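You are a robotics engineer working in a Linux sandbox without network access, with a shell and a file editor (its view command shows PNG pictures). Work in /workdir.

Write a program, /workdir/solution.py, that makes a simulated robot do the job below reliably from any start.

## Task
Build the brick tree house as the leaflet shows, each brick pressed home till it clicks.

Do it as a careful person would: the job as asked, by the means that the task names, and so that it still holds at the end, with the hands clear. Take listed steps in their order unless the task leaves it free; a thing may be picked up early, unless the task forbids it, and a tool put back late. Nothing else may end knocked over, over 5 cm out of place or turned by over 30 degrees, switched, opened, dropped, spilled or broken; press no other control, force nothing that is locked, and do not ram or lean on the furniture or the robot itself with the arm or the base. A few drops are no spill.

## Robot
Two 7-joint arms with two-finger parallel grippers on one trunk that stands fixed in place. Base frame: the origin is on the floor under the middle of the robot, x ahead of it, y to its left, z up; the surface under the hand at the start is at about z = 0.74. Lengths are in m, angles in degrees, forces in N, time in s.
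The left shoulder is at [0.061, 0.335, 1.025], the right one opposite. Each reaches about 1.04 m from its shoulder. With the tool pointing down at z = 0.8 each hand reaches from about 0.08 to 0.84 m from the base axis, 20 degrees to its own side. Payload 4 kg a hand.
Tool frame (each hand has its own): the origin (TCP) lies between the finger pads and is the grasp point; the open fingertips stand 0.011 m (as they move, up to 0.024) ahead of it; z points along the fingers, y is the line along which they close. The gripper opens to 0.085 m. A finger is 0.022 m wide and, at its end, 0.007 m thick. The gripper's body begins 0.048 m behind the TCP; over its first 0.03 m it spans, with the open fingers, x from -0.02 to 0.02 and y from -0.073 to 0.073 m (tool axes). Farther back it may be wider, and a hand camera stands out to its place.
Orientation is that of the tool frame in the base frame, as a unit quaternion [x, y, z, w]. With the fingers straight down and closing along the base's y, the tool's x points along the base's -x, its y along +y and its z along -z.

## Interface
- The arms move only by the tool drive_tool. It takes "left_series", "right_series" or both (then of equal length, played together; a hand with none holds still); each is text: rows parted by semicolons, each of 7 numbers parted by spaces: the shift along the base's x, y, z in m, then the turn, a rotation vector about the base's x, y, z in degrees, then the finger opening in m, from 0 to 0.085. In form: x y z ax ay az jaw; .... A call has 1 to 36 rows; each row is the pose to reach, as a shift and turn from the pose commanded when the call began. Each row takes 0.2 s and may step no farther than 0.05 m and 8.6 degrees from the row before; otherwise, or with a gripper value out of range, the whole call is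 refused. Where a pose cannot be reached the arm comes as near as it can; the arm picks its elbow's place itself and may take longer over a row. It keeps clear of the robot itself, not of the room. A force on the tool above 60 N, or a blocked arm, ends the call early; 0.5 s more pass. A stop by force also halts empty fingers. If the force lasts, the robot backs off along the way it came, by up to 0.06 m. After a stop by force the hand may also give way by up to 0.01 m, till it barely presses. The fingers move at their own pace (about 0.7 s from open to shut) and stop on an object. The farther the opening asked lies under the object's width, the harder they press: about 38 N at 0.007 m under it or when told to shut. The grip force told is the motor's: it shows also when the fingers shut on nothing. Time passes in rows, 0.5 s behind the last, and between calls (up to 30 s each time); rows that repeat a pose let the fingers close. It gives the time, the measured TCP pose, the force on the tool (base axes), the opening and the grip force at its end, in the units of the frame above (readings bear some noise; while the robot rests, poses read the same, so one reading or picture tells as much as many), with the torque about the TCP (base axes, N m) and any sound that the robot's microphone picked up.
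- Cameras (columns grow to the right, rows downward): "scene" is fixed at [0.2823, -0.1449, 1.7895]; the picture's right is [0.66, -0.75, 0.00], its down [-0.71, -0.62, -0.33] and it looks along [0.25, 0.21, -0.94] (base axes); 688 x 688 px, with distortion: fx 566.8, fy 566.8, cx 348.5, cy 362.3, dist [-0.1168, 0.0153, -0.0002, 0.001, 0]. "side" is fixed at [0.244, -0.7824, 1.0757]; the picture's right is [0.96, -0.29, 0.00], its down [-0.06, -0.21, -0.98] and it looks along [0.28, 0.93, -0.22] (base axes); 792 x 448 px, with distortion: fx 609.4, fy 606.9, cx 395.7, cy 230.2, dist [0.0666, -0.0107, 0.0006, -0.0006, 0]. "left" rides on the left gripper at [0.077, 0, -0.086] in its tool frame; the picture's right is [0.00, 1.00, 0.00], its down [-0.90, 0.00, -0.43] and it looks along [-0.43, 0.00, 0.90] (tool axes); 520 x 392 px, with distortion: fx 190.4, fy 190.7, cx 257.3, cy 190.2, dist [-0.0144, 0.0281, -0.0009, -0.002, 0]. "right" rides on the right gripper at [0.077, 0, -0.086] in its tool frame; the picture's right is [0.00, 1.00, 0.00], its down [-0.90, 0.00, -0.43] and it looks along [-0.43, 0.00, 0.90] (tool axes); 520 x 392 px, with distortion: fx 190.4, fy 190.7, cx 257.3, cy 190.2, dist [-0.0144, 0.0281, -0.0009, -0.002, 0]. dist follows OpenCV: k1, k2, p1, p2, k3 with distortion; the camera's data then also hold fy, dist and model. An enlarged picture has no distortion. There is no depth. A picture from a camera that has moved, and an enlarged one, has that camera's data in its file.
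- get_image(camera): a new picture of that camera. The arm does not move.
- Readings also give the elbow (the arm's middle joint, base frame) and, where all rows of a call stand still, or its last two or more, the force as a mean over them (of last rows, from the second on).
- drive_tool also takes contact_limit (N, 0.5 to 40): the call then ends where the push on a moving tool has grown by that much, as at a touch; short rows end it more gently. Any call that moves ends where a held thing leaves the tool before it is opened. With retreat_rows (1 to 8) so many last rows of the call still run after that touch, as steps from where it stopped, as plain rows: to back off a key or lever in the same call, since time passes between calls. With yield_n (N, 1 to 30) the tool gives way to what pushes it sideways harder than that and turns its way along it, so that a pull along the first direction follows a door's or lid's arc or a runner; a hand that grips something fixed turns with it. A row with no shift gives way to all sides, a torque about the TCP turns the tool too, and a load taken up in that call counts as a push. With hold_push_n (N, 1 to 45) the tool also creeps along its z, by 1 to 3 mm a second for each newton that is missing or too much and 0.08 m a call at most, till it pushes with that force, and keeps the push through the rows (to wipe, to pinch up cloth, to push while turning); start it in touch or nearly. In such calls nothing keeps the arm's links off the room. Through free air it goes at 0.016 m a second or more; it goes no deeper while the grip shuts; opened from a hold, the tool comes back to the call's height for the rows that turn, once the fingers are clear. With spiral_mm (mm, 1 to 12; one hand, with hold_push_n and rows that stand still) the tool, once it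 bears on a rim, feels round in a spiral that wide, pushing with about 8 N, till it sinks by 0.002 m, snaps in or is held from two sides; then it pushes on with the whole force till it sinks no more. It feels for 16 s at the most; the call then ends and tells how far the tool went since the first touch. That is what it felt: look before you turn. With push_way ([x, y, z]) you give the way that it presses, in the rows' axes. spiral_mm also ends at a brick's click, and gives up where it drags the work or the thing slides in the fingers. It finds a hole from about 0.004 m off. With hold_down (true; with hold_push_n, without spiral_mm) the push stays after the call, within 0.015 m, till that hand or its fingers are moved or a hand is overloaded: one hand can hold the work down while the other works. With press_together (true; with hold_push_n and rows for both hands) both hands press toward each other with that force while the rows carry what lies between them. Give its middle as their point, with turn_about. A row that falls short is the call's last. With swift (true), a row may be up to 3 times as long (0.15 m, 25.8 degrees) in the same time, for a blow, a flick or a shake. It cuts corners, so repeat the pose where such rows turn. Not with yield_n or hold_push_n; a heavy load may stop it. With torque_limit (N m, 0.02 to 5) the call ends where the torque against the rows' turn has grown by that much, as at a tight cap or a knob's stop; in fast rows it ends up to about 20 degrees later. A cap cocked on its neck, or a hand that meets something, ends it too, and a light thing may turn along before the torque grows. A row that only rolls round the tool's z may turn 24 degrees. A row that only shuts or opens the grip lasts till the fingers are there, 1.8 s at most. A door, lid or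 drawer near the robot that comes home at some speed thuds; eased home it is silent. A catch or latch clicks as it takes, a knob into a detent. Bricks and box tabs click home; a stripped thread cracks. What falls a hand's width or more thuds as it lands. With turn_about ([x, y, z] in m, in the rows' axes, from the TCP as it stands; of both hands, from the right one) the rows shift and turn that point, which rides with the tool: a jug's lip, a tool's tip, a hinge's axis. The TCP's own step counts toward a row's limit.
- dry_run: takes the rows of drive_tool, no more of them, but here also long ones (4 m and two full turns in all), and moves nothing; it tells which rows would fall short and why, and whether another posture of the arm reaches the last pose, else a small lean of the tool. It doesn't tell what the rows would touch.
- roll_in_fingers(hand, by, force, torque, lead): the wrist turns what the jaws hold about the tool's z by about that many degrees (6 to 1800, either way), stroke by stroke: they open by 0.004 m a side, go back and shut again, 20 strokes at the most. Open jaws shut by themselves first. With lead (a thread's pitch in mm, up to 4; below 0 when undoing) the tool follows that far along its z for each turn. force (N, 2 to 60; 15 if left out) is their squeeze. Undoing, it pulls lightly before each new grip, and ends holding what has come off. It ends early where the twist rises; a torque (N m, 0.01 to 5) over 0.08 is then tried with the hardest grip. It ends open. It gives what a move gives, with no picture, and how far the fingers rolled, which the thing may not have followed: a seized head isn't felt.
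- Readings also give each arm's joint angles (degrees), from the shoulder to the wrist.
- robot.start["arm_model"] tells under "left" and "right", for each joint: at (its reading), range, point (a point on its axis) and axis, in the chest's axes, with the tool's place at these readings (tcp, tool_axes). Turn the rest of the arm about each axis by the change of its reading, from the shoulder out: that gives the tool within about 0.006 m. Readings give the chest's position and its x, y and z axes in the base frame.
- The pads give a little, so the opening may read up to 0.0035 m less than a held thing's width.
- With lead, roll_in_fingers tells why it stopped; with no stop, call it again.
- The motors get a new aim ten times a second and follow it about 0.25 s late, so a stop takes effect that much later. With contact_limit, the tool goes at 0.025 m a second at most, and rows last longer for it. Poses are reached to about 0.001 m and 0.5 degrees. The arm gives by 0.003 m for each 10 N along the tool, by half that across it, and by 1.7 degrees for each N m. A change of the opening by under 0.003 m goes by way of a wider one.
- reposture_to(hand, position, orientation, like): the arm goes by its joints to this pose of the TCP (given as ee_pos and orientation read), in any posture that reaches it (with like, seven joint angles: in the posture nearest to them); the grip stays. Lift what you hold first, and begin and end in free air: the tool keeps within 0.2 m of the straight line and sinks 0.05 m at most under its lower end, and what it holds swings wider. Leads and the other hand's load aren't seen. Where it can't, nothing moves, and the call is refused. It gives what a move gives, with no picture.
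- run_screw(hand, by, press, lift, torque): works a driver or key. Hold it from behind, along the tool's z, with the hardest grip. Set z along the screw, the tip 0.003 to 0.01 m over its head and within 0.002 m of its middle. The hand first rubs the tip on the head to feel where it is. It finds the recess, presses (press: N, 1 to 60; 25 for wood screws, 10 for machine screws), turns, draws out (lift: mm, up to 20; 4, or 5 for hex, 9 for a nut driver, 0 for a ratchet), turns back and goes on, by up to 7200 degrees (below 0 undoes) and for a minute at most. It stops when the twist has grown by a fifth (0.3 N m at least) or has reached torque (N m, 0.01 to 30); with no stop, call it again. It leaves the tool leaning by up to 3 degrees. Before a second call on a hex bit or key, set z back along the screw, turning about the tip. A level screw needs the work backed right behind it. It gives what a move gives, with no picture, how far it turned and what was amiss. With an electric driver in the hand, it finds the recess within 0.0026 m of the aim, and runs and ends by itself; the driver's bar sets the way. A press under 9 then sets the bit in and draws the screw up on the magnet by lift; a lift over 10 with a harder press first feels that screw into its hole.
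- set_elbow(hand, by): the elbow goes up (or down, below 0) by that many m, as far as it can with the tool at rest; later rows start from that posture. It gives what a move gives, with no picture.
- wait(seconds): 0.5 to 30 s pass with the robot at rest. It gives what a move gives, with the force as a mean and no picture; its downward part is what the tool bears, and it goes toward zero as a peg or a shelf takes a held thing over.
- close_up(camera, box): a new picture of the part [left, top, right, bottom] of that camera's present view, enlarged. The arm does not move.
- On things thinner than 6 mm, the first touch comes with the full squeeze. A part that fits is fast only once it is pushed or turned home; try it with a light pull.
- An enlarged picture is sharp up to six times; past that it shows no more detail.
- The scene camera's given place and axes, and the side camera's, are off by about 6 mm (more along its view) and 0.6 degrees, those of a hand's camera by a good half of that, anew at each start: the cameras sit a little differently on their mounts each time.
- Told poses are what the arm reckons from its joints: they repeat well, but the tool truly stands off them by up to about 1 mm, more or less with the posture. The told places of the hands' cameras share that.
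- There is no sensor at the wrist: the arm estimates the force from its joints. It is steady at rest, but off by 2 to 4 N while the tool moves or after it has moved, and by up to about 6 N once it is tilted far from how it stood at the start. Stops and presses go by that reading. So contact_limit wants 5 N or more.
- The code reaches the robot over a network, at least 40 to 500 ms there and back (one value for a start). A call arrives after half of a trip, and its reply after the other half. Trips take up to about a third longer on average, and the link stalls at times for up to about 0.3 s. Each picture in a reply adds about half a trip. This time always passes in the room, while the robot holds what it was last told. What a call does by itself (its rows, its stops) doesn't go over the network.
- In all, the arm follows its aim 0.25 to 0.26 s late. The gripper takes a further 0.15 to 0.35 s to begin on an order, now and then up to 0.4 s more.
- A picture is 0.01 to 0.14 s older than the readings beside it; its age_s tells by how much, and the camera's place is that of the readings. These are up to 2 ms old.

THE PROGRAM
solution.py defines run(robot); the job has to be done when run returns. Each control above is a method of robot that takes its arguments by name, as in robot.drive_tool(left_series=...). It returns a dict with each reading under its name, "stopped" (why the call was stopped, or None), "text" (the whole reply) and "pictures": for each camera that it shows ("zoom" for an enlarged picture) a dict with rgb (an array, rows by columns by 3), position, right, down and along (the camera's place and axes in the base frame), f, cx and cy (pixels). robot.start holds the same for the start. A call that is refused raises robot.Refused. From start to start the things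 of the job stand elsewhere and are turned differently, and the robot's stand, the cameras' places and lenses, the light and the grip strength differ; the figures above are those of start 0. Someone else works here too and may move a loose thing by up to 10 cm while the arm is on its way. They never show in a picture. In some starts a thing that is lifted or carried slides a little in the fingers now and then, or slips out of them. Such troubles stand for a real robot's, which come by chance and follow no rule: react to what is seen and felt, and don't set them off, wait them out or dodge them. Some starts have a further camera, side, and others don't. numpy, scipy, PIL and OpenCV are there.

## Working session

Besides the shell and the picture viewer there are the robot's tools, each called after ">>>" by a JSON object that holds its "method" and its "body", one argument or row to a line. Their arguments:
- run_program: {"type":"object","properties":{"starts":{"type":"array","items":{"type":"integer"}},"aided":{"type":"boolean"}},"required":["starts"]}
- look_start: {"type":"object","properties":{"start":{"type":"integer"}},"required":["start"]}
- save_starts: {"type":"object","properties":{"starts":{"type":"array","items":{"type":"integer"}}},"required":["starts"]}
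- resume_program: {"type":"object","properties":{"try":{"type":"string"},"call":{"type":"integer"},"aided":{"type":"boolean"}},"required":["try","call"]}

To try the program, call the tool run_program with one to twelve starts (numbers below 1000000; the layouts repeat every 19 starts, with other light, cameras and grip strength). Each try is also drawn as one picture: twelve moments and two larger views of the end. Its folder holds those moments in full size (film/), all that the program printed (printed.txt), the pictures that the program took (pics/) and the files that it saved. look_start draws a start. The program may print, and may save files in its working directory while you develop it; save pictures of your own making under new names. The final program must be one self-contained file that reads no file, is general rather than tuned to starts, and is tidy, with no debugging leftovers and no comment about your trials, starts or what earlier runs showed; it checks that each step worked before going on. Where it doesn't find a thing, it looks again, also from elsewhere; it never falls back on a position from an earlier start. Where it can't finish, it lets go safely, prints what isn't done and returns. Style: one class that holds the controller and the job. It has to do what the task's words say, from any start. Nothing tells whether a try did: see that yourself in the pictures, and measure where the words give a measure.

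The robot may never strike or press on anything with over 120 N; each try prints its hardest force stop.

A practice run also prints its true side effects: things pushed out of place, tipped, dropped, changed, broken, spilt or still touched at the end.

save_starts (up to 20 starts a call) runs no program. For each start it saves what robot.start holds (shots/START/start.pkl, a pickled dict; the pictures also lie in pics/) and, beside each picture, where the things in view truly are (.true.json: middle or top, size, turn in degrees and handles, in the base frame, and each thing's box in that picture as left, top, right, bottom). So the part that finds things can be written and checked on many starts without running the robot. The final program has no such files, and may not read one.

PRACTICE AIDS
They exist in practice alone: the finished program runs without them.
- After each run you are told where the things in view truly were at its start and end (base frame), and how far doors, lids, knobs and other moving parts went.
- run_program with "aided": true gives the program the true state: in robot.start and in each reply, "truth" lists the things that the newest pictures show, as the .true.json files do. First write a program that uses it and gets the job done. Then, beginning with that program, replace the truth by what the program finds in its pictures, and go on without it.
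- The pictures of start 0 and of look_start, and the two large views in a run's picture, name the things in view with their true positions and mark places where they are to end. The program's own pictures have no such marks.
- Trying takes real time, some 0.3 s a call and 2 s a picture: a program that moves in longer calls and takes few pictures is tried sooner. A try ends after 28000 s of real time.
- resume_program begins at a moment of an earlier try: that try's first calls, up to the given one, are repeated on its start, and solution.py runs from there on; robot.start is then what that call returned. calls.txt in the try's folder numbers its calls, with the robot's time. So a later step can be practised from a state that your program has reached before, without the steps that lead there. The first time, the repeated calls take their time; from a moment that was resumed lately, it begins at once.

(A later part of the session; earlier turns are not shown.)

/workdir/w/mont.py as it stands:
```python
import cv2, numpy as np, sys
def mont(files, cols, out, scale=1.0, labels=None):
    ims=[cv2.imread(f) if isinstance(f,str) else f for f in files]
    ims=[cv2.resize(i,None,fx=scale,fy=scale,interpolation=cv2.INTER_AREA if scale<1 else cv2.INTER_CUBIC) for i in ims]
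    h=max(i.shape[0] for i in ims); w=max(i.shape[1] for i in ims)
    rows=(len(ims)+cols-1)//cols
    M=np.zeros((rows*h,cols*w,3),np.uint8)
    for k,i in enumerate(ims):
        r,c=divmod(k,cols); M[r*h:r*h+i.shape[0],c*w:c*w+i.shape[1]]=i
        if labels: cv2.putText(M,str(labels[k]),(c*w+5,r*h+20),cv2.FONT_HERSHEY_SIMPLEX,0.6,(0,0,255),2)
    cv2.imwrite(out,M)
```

View /workdir/w/m1.png

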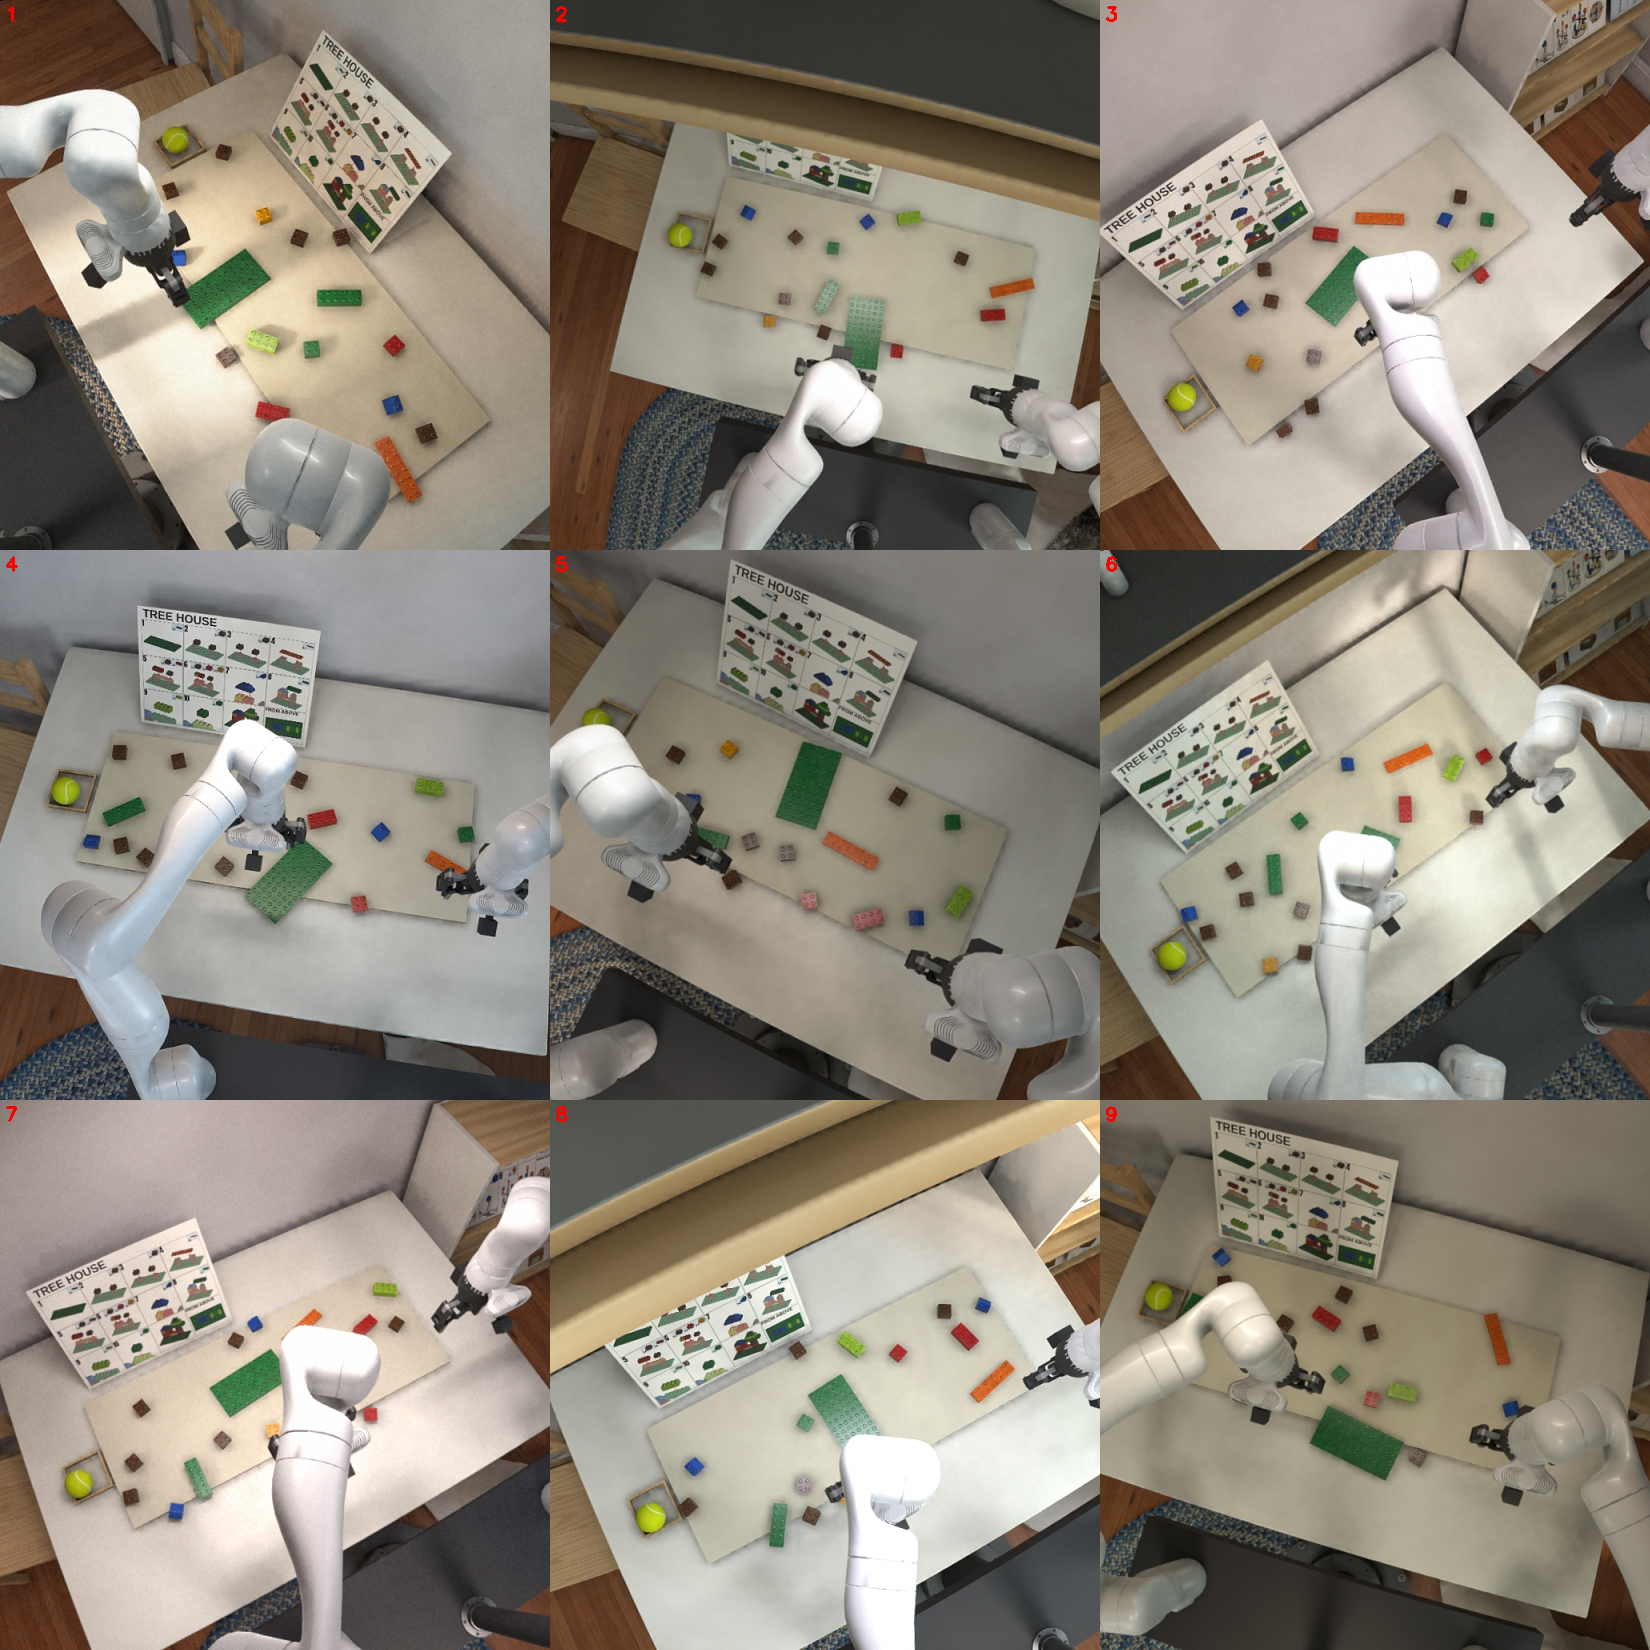

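View /workdir/w/m2.png

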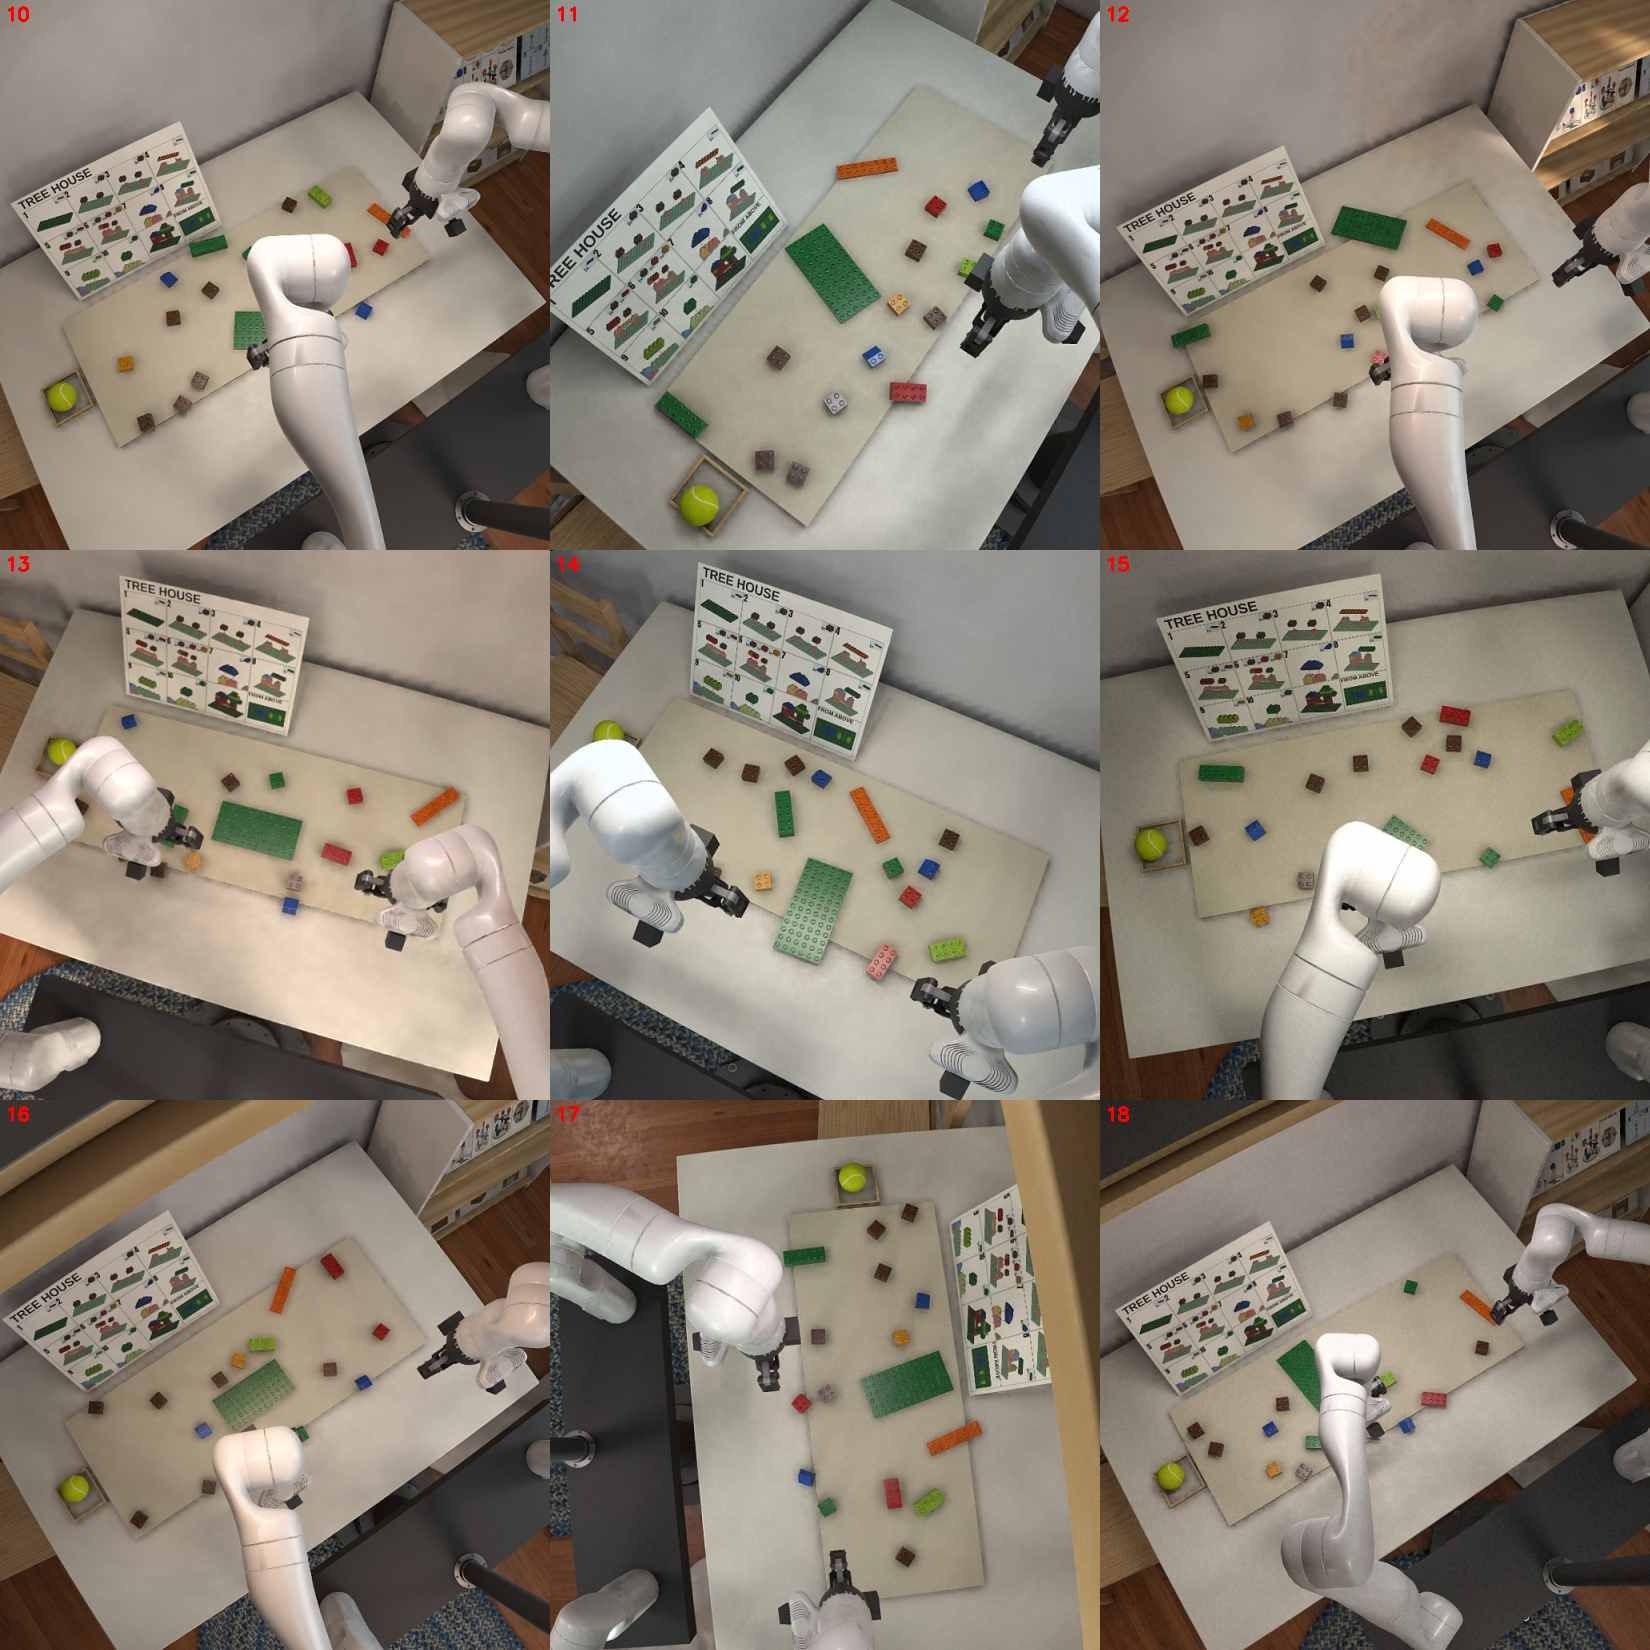

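```bash
cd /workdir; python3 -c "
import json,glob,pickle
for i in range(19):
    T={}
    for f in glob.glob(f'shots/{i}/pics/*.true.json'):
        for t in json.load(open(f))['things']:
            T[(t['name'],tuple(t['centre']))]=t
    d=pickle.load(open(f'shots/{i}/start.pkl','rb'))
    print('START',i,list(d['pictures']),d['left_ee_pos'],d['right_ee_pos'],d['chest position'], [ (c,p['rgb'].shape[:2],p['f']) for c,p in d['pictures'].items() if c in('left','scene')])
    for k,t in sorted(T.items()):
        if t['tilt'] or 'base' in t['name'] or abs(t['foot_top_z'][0]-0.751)>0.002: print('    ',t['name'],t['centre'],t['yaw'],t['tilt'],t['foot_top_z'])
"
cat > solution.py <<'E'
def run(robot):
    import numpy as np
    p=robot.start['pictures']['scene']
    r=robot.close_up(camera='scene',box=[310,35,545,285])
    print(r['text'])
    print({k:v for k,v in r['pictures']['zoom'].items() if k!='rgb'}, r['pictures']['zoom']['rgb'].shape)
    for box in ([340,40,450,150],[430,90,540,200],[315,100,425,210],[390,170,500,280]):
        r=robot.close_up(camera='scene',box=box)
        print(r['pictures']['zoom']['rgb'].shape)
    r=robot.close_up(camera='side',box=[490,110,710,290])
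    r=robot.close_up(camera='left',box=[130,130,260,230])
    print({k:v for k,v in r['pictures']['zoom'].items() if k!='rgb'}, r['pictures']['zoom']['rgb'].shape)
    r=robot.drive_tool(left_series='0.03 0 0 0 0 0 0.085')
    print(r['text'], r.keys(), r['pictures'].keys())
    print(dir(robot))
E
```

```text
START 0 ['scene', 'right', 'left', 'side'] [0.5267, 0.1338, 1.0072] [0.4753, -0.264, 1.0686] [0.0001, -0.0, 1.0247] [('scene', (688, 688), 566.8), ('left', (392, 520), 190.4)]
     blue two-by-two sloped brick [0.467, 0.022, 0.757] -90.0 21 [0.74, 0.773]
     brown two-by-two brick [0.462, 0.322, 0.752] 13.0 0 [0.74, 0.763]
     green base plate [0.593, 0.019, 0.756] -95.0 0 [0.751, 0.762]
     red two-by-two brick [0.462, -0.192, 0.752] -148.0 0 [0.74, 0.763]
START 1 ['scene', 'right', 'left', 'side'] [0.4231, 0.1792, 1.0796] [0.4181, -0.1928, 1.081] [-0.0002, 0.0, 1.025] [('scene', (688, 688), 642.7), ('left', (392, 520), 190.4)]
     brown two-by-two brick [0.461, 0.115, 0.752] 5.0 0 [0.74, 0.763]
     green base plate [0.54, 0.252, 0.756] 4.0 0 [0.751, 0.762]
     red two-by-four brick [0.477, -0.036, 0.761] -50.0 17 [0.74, 0.781]
START 2 ['scene', 'right', 'left', 'side'] [0.4172, 0.1938, 1.0949] [0.4359, -0.1483, 1.0502] [-0.0, 0.0, 1.0246] [('scene', (688, 688), 528.3), ('left', (392, 520), 190.4)]
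     brown two-by-two brick [0.469, 0.231, 0.757] -7.0 26 [0.74, 0.775]
     green base plate [0.493, 0.126, 0.756] 6.0 0 [0.751, 0.762]
     red two-by-two brick [0.465, 0.027, 0.757] -171.0 21 [0.74, 0.773]
     yellow two-by-two brick [0.465, 0.383, 0.752] 105.0 0 [0.74, 0.763]
START 3 ['scene', 'right', 'left', 'side'] [0.4936, 0.2272, 0.9934] [0.4179, -0.1915, 1.0926] [0.0001, 0.0001, 1.0247] [('scene', (688, 688), 555.3), ('left', (392, 520), 190.4)]
     brown two-by-two brick [0.46, 0.556, 0.756] -55.0 90 [0.74, 0.772]
     brown two-by-two brick [0.467, 0.471, 0.758] -118.0 18 [0.74, 0.775]
     green base plate [0.656, 0.232, 0.756] -76.0 0 [0.751, 0.762]
     red two-by-two brick [0.466, -0.057, 0.757] 92.0 21 [0.74, 0.773]
START 4 ['scene', 'right', 'left', 'side'] [0.4826, 0.249, 1.0698] [0.4408, -0.1319, 1.0585] [-0.0, 0.0, 1.0248] [('scene', (688, 688), 808.4), ('left', (392, 520), 190.4)]
     green base plate [0.516, 0.204, 0.756] -34.0 0 [0.751, 0.762]
START 5 ['scene', 'right', 'left', 'side'] [0.4483, 0.3072, 1.0757] [0.4436, -0.1201, 1.0919] [0.0001, -0.0, 1.0249] [('scene', (688, 688), 612.0), ('left', (392, 520), 190.4)]
     brown two-by-two brick [0.454, 0.305, 0.757] -124.0 23 [0.74, 0.774]
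     green base plate [0.724, 0.251, 0.756] 8.0 0 [0.751, 0.762]
START 6 ['scene', 'right', 'left', 'side'] [0.4553, 0.297, 1.0631] [0.4528, -0.0795, 1.0315] [-0.0, -0.0001, 1.0248] [('scene', (688, 688), 733.9), ('left', (392, 520), 190.4)]
     brown two-by-two brick [0.476, 0.461, 0.76] 132.0 24 [0.74, 0.78]
     green base plate [0.551, 0.22, 0.756] 121.0 0 [0.751, 0.762]
START 7 ['scene', 'right', 'left', 'side'] [0.4145, 0.199, 1.0916] [0.5049, -0.2012, 1.0371] [0.0001, 0.0002, 1.0248] [('scene', (688, 688), 577.4), ('left', (392, 520), 190.4)]
     blue two-by-two sloped brick [0.478, 0.496, 0.759] -37.0 23 [0.74, 0.779]
     green base plate [0.686, 0.196, 0.756] 97.0 0 [0.751, 0.762]
     red two-by-two brick [0.468, -0.027, 0.756] -115.0 20 [0.74, 0.773]
START 8 ['scene', 'right', 'left', 'side'] [0.5016, 0.2095, 1.0385] [0.505, -0.202, 0.9915] [-0.0, 0.0001, 1.0247] [('scene', (688, 688), 587.2), ('left', (392, 520), 190.4)]
     brown two-by-two brick [0.463, 0.191, 0.752] -7.0 0 [0.74, 0.763]
     brown two-by-two brick [0.472, 0.34, 0.759] -55.0 21 [0.74, 0.778]
     green base plate [0.634, 0.162, 0.756] -175.0 0 [0.751, 0.762]
     yellow two-by-two brick [0.472, 0.25, 0.759] 118.0 21 [0.74, 0.777]
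START 9 ['scene', 'right', 'left', 'side'] [0.5107, 0.1869, 0.9933] [0.4961, -0.2219, 1.021] [-0.0001, 0.0002, 1.0246] [('scene', (688, 688), 623.0), ('left', (392, 520), 190.4)]
     brown two-by-two brick [0.463, -0.092, 0.752] 73.0 0 [0.74, 0.763]
     green base plate [0.458, 0.05, 0.753] 80.0 7 [0.74, 0.766]
START 10 ['scene', 'right', 'left', 'side'] [0.415, 0.1983, 1.0771] [0.5151, -0.1734, 1.0047] [-0.0002, 0.0001, 1.0249] [('scene', (688, 688), 567.5), ('left', (392, 520), 190.4)]
     blue two-by-two sloped brick [0.461, -0.064, 0.752] 117.0 0 [0.74, 0.763]
     green base plate [0.536, 0.155, 0.756] -123.0 0 [0.751, 0.762]
START 11 ['scene', 'right', 'left', 'side'] [0.4443, 0.1185, 1.0425] [0.5066, -0.1976, 1.0417] [-0.0001, 0.0003, 1.0248] [('scene', (688, 688), 699.9), ('left', (392, 520), 190.4)]
     green base plate [0.723, 0.095, 0.756] 161.0 0 [0.751, 0.762]
     red two-by-four brick [0.473, 0.206, 0.76] 33.0 14 [0.74, 0.78]
START 12 ['scene', 'right', 'left', 'side'] [0.429, 0.1648, 1.0645] [0.4167, -0.1958, 1.0857] [0.0001, 0.0001, 1.0247] [('scene', (688, 688), 541.8), ('left', (392, 520), 190.4)]
     brown two-by-two brick [0.469, 0.312, 0.758] -126.0 18 [0.74, 0.776]
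     green base plate [0.843, 0.024, 0.755] -137.0 6 [0.74, 0.771]
START 13 ['scene', 'right', 'left', 'side'] [0.4991, 0.2155, 1.0098] [0.5057, -0.1988, 1.0262] [-0.0, 0.0001, 1.025] [('scene', (688, 688), 656.1), ('left', (392, 520), 190.4)]
     blue two-by-two sloped brick [0.469, -0.03, 0.757] 3.0 26 [0.74, 0.775]
     brown two-by-two brick [0.464, 0.279, 0.758] -175.0 27 [0.74, 0.775]
     green base plate [0.616, 0.091, 0.756] 91.0 0 [0.751, 0.762]
START 14 ['scene', 'right', 'left', 'side'] [0.4171, 0.1932, 1.0791] [0.4198, -0.1858, 1.0767] [-0.0, -0.0, 1.0249] [('scene', (688, 688), 684.2), ('left', (392, 520), 190.4)]
     green base plate [0.525, 0.088, 0.756] 5.0 0 [0.751, 0.762]
START 15 ['scene', 'right', 'left', 'side'] [0.4442, 0.118, 1.0897] [0.5035, -0.2037, 1.0281] [0.0002, -0.0, 1.025] [('scene', (688, 688), 665.9), ('left', (392, 520), 190.4)]
     green base plate [0.525, 0.094, 0.756] 133.0 0 [0.751, 0.762]
     yellow two-by-two brick [0.465, 0.369, 0.757] -166.0 23 [0.74, 0.774]
START 16 ['scene', 'right', 'left', 'side'] [0.4783, 0.2579, 1.0444] [0.4417, -0.1284, 1.0594] [0.0, -0.0, 1.0248] [('scene', (688, 688), 562.3), ('left', (392, 520), 190.4)]
     green base plate [0.619, 0.203, 0.756] 90.0 0 [0.751, 0.762]
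     green two-by-two brick [0.471, 0.162, 0.757] 177.0 26 [0.74, 0.775]
START 17 ['scene', 'right', 'left', 'side'] [0.4446, 0.1164, 1.0818] [0.5169, -0.2912, 1.0098] [0.0001, 0.0001, 1.0248] [('scene', (688, 688), 616.8), ('left', (392, 520), 190.4)]
     blue two-by-two sloped brick [0.464, -0.116, 0.757] -114.0 23 [0.74, 0.774]
     green base plate [0.713, 0.066, 0.756] 14.0 0 [0.751, 0.762]
     red two-by-two brick [0.471, 0.048, 0.758] -140.0 20 [0.74, 0.777]
START 18 ['scene', 'right', 'left', 'side'] [0.4929, 0.2291, 1.0144] [0.5008, -0.211, 0.9957] [0.0001, 0.0, 1.0248] [('scene', (688, 688), 715.6), ('left', (392, 520), 190.4)]
     blue two-by-two sloped brick [0.458, 0.101, 0.757] 88.0 22 [0.74, 0.773]
     green base plate [0.707, 0.234, 0.756] 6.0 0 [0.751, 0.762]
```

>>> {"method": "run_program", "body": {
  "starts": [0]
}}

```text
start 0: the program ran to its end; ended at 2 s after 8 calls; force stops 0; side effects: none; picture: runs/002_start0/film.png
truly, at the start (base frame, m): green base plate middle [0.593, 0.019, 0.756], turned -95.0 degrees; brown two-by-two brick middle [0.615, 0.409, 0.763], turned -118.0 degrees; brown two-by-two brick middle [0.521, 0.395, 0.763], turned 26.0 degrees; brown two-by-two brick middle [0.683, -0.064, 0.763], turned -110.0 degrees; brown two-by-two brick middle [0.784, 0.284, 0.763], turned 0.0 degrees; orange two-by-eight building plate middle [0.746, 0.138, 0.756], turned 82.0 degrees; red two-by-four brick middle [0.758, -0.038, 0.763], turned -17.0 degrees; brown two-by-two brick middle [0.826, 0.34, 0.763], turned -21.0 degrees; yellow two-by-two brick middle [0.527, 0.175, 0.763], turned -106.0 degrees; red two-by-two brick middle [0.462, -0.192, 0.752], turned -148.0 degrees; brown two-by-two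 brick middle [0.462, 0.322, 0.752], turned 13.0 degrees; blue two-by-two sloped brick middle [0.597, 0.162, 0.763], turned -147.0 degrees; blue two-by-two sloped brick middle [0.467, 0.022, 0.757], turned -90.0 degrees; green two-by-six brick middle [0.741, 0.029, 0.763], turned -10.0 degrees; light green two-by-four brick middle [0.569, -0.19, 0.763], turned -140.0 degrees; green two-by-two brick middle [0.491, -0.055, 0.763], turned 63.0 degrees
truly, at the end (base frame, m): green base plate middle [0.593, 0.019, 0.756], turned -95.0 degrees; brown two-by-two brick middle [0.615, 0.409, 0.763], turned -118.0 degrees; brown two-by-two brick middle [0.521, 0.395, 0.763], turned 26.0 degrees; brown two-by-two brick middle [0.683, -0.064, 0.763], turned -110.0 degrees; brown two-by-two brick middle [0.784, 0.284, 0.763], turned 0.0 degrees; orange two-by-eight building plate middle [0.746, 0.138, 0.756], turned 82.0 degrees; red two-by-four brick middle [0.758, -0.038, 0.763], turned -17.0 degrees; brown two-by-two brick middle [0.826, 0.34, 0.763], turned -21.0 degrees; yellow two-by-two brick middle [0.527, 0.175, 0.763], turned -106.0 degrees; red two-by-two brick middle [0.462, -0.192, 0.752], turned -148.0 degrees; brown two-by-two brick middle [0.462, 0.322, 0.752], turned 13.0 degrees; blue two-by-two sloped brick middle [0.597, 0.162, 0.763], turned -147.0 degrees; blue two-by-two sloped brick middle [0.467, 0.022, 0.757], turned -90.0 degrees; green two-by-six brick middle [0.741, 0.029, 0.763], turned -10.0 degrees; light green two-by-four brick middle [0.569, -0.19, 0.763], turned -140.0 degrees; green two-by-two brick middle [0.491, -0.055, 0.763], turned 63.0 degrees
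2.56 times; it has an f, cx and cy of its own
{'position': array([ 0.2823, -0.1449,  1.7895]), 'right': array([ 0.6558, -0.7549,  0.    ]), 'down': array([-0.7133, -0.6196, -0.3275]), 'along': array([ 0.2472,  0.2148, -0.9449]), 'f': 1452.5, 'cx': 129.8, 'cy': 886.6, 'age_s': 0.048} (688, 688, 3)
(688, 688, 3)
(688, 688, 3)
(688, 688, 3)
(688, 688, 3)
{'position': array([0.4496, 0.1325, 1.0941]), 'right': array([-0.0011,  1.    , -0.0013]), 'down': array([0.9023, 0.0015, 0.4312]), 'along': array([ 4.312e-01, -6.000e-04, -9.023e-01]), 'f': 746.5, 'cx': 503.3, 'cy': 235.6, 'age_s': 0.03} (392, 520, 3)
clock: 1.7
left_ee_pos: [0.557, 0.1328, 1.0069]
left_orientation: [0.0, 1.0, 0.0, -0.001]
left_force: [-1.7, 1.0, -1.3]
left_wrist_torque: [-0.2, -0.18, -0.03]
left_grip_width: 0.0853
left_gripper_force: 0.0
left_joint angles: [6.7, 35.6, -28.2, 68.1, 16.1, 80.2, 146.9]
left_elbow: [0.301, 0.308, 1.3691]
right_ee_pos: [0.4751, -0.2642, 1.0685]
right_orientation: [-0.001, 1.0, 0.0, 0.001]
right_force: [0.5, -0.7, 1.2]
right_wrist_torque: [0.17, 0.08, -0.06]
right_grip_width: 0.0853
right_gripper_force: 0.0
right_joint angles: [-35.4, 32.5, -75.9, 83.0, 31.5, 88.4, 141.1]
right_elbow: [0.234, -0.4662, 1.383]
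left joints allow a turn about the tool's z of: [50.0, -360.0]
chest position: [0.0001, -0.0001, 1.0247]
chest axes: [[1.0, 0.0, 0.0], [0.0, 1.0, 0.0001], [0.0, -0.0001, 1.0]] dict_keys(['stopped', 'text', 'clock', 'left_ee_pos', 'left_orientation', 'left_force', 'left_wrist_torque', 'left_grip_width', 'left_gripper_force', 'left_joint angles', 'left_elbow', 'right_ee_pos', 'right_orientation', 'right_force', 'right_wrist_torque', 'right_grip_width', 'right_gripper_force', 'right_joint angles', 'right_elbow', "left joints allow a turn about the tool's z of", 'chest position', 'chest axes', 'pictures']) dict_keys([])
['Refused', '__class__', '__delattr__', '__dict__', '__dir__', '__doc__', '__eq__', '__firstlineno__', '__format__', '__ge__', '__getattr__', '__getattribute__', '__getstate__', '__gt__', '__hash__', '__init__', '__init_subclass__', '__le__', '__lt__', '__module__', '__ne__', '__new__', '__reduce__', '__reduce_ex__', '__repr__', '__setattr__', '__sizeof__', '__static_attributes__', '__str__', '__subclasshook__', '__weakref__', '_answer', '_n', 'start']
```

```bash
cd /workdir; ls -R runs/002_start0 | head -50; cat runs/002_start0/calls.txt; python3 -c "
import sys,glob; sys.path.insert(0,'w')
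from mont import *
f=sorted(glob.glob('runs/002_start0/pics/*.png')); print(f)
mont([x for x in f if 'zoom' in x][:6],3,'w/m1.png',1.0)
"
```

```text
runs/002_start0:
calls.txt
film
film.png
pics
printed.txt
solution.py

runs/002_start0/film:
00_0s.png
01_0s.png
02_0s.png
03_0s.png
04_0s.png
05_0s.png
06_2s.png
07_2s.png
08_2s.png
09_2s.png
10_2s.png
11_2s.png

runs/002_start0/pics:
000_left.json
000_left.png
000_right.json
000_right.png
000_scene.json
000_scene.png
000_side.json
000_side.png
001_zoom.json
001_zoom.png
002_zoom.json
002_zoom.png
003_zoom.json
003_zoom.png
004_zoom.json
004_zoom.png
005_zoom.json
005_zoom.png
006_zoom.json
006_zoom.png
007_zoom.json
007_zoom.png
1 0.1 s close_up
2 0.2 s close_up
3 0.3 s close_up
4 0.5 s close_up
5 0.6 s close_up
6 0.7 s close_up
7 0.8 s close_up
8 1.7 s drive_tool
['runs/002_start0/pics/000_left.png', 'runs/002_start0/pics/000_right.png', 'runs/002_start0/pics/000_scene.png', 'runs/002_start0/pics/000_side.png', 'runs/002_start0/pics/001_zoom.png', 'runs/002_start0/pics/002_zoom.png', 'runs/002_start0/pics/003_zoom.png', 'runs/002_start0/pics/004_zoom.png', 'runs/002_start0/pics/005_zoom.png', 'runs/002_start0/pics/006_zoom.png', 'runs/002_start0/pics/007_zoom.png']
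```

View /workdir/w/m1.png

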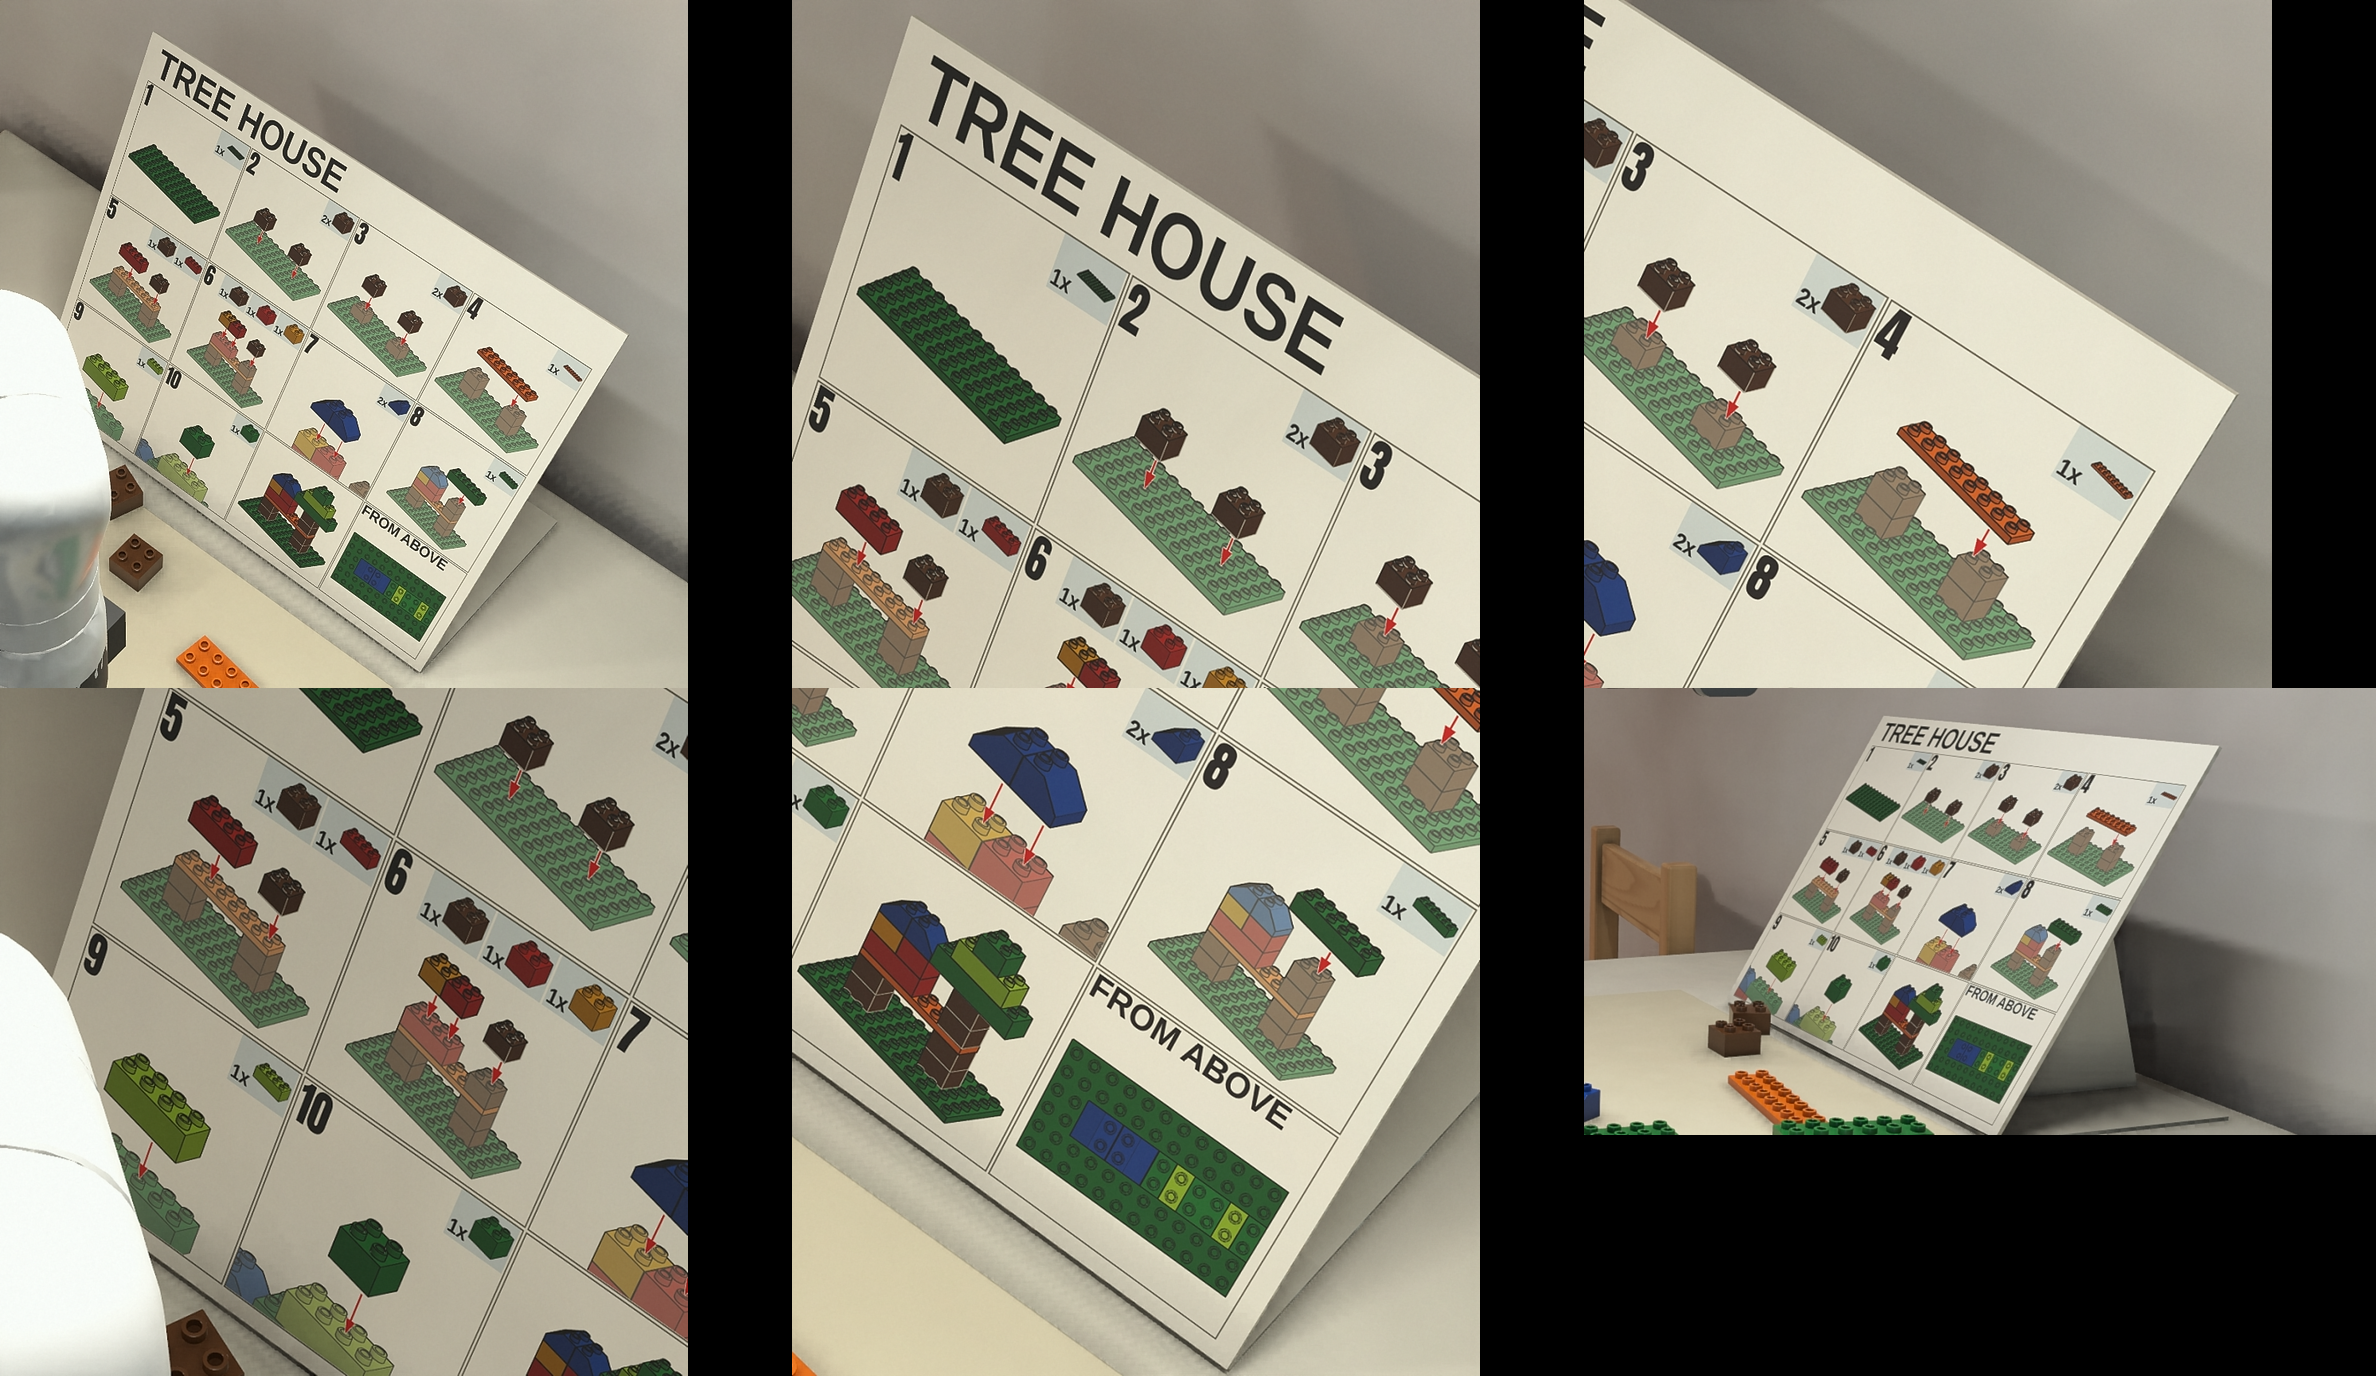

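```bash
cd /workdir; cat > w/leaf.py <<'E'
import cv2, numpy as np, json, sys
sys.path.insert(0,'w')
from mont import *
def cam(n):
    j=json.load(open(f'runs/002_start0/pics/{n}.json')); return np.array([[j['f'],0,j['cx']],[0,j['f'],j['cy']],[0,0,1]]), cv2.imread(f'runs/002_start0/pics/{n}.png')
K1,I1=cam('001_zoom')
src=np.float32([[153,32],[628,335],[417,670],[40,415]])
# corners of frames: use from-above panel for local rectification
K5,I5=cam('005_zoom')
p=np.float32([[1073-792,1039-688],[1289-792,1192-688],[1227-792,1297-688],[1016-792,1144-688]])
H=cv2.getPerspectiveTransform(p,np.float32([[60,60],[60+12*60,60],[60+12*60,420],[60,420]]))
A=cv2.warpPerspective(I5,H,(840,480),flags=cv2.INTER_CUBIC)
A=np.clip((A/255.)**0.6*255,0,255).astype(np.uint8)
for i in range(12): cv2.putText(A,str(i),(80+60*i,50),0,0.6,(0,0,255),2)
for i in range(6): cv2.putText(A,str(i),(30,95+60*i),0,0.6,(0,0,255),2)
# whole leaflet
T=np.array([[1/60*0.0062,0,0],[0,1/60*0.0062,0],[0,0,1]])
H2=np.array([[.33,0,1130],[0,.33,900],[0,0,1]])@H
W=np.zeros((1100,1500,3),np.uint8)
for n in ['001_zoom','002_zoom','003_zoom','004_zoom','005_zoom']:
    K,I=cam(n); Hn=H2@K5@np.linalg.inv(K)
    w=cv2.warpPerspective(I,Hn,(1500,1100),flags=cv2.INTER_CUBIC); m=cv2.warpPerspective(np.ones(I.shape[:2],np.uint8),Hn,(1500,1100),flags=cv2.INTER_NEAREST)
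    m=cv2.erode(m,np.ones((5,5)))>0
    W[m]=w[m]
cv2.imwrite('w/m1.png',A); cv2.imwrite('w/m2.png',W)
E
python3 w/leaf.py
```

```text
(no output)
```

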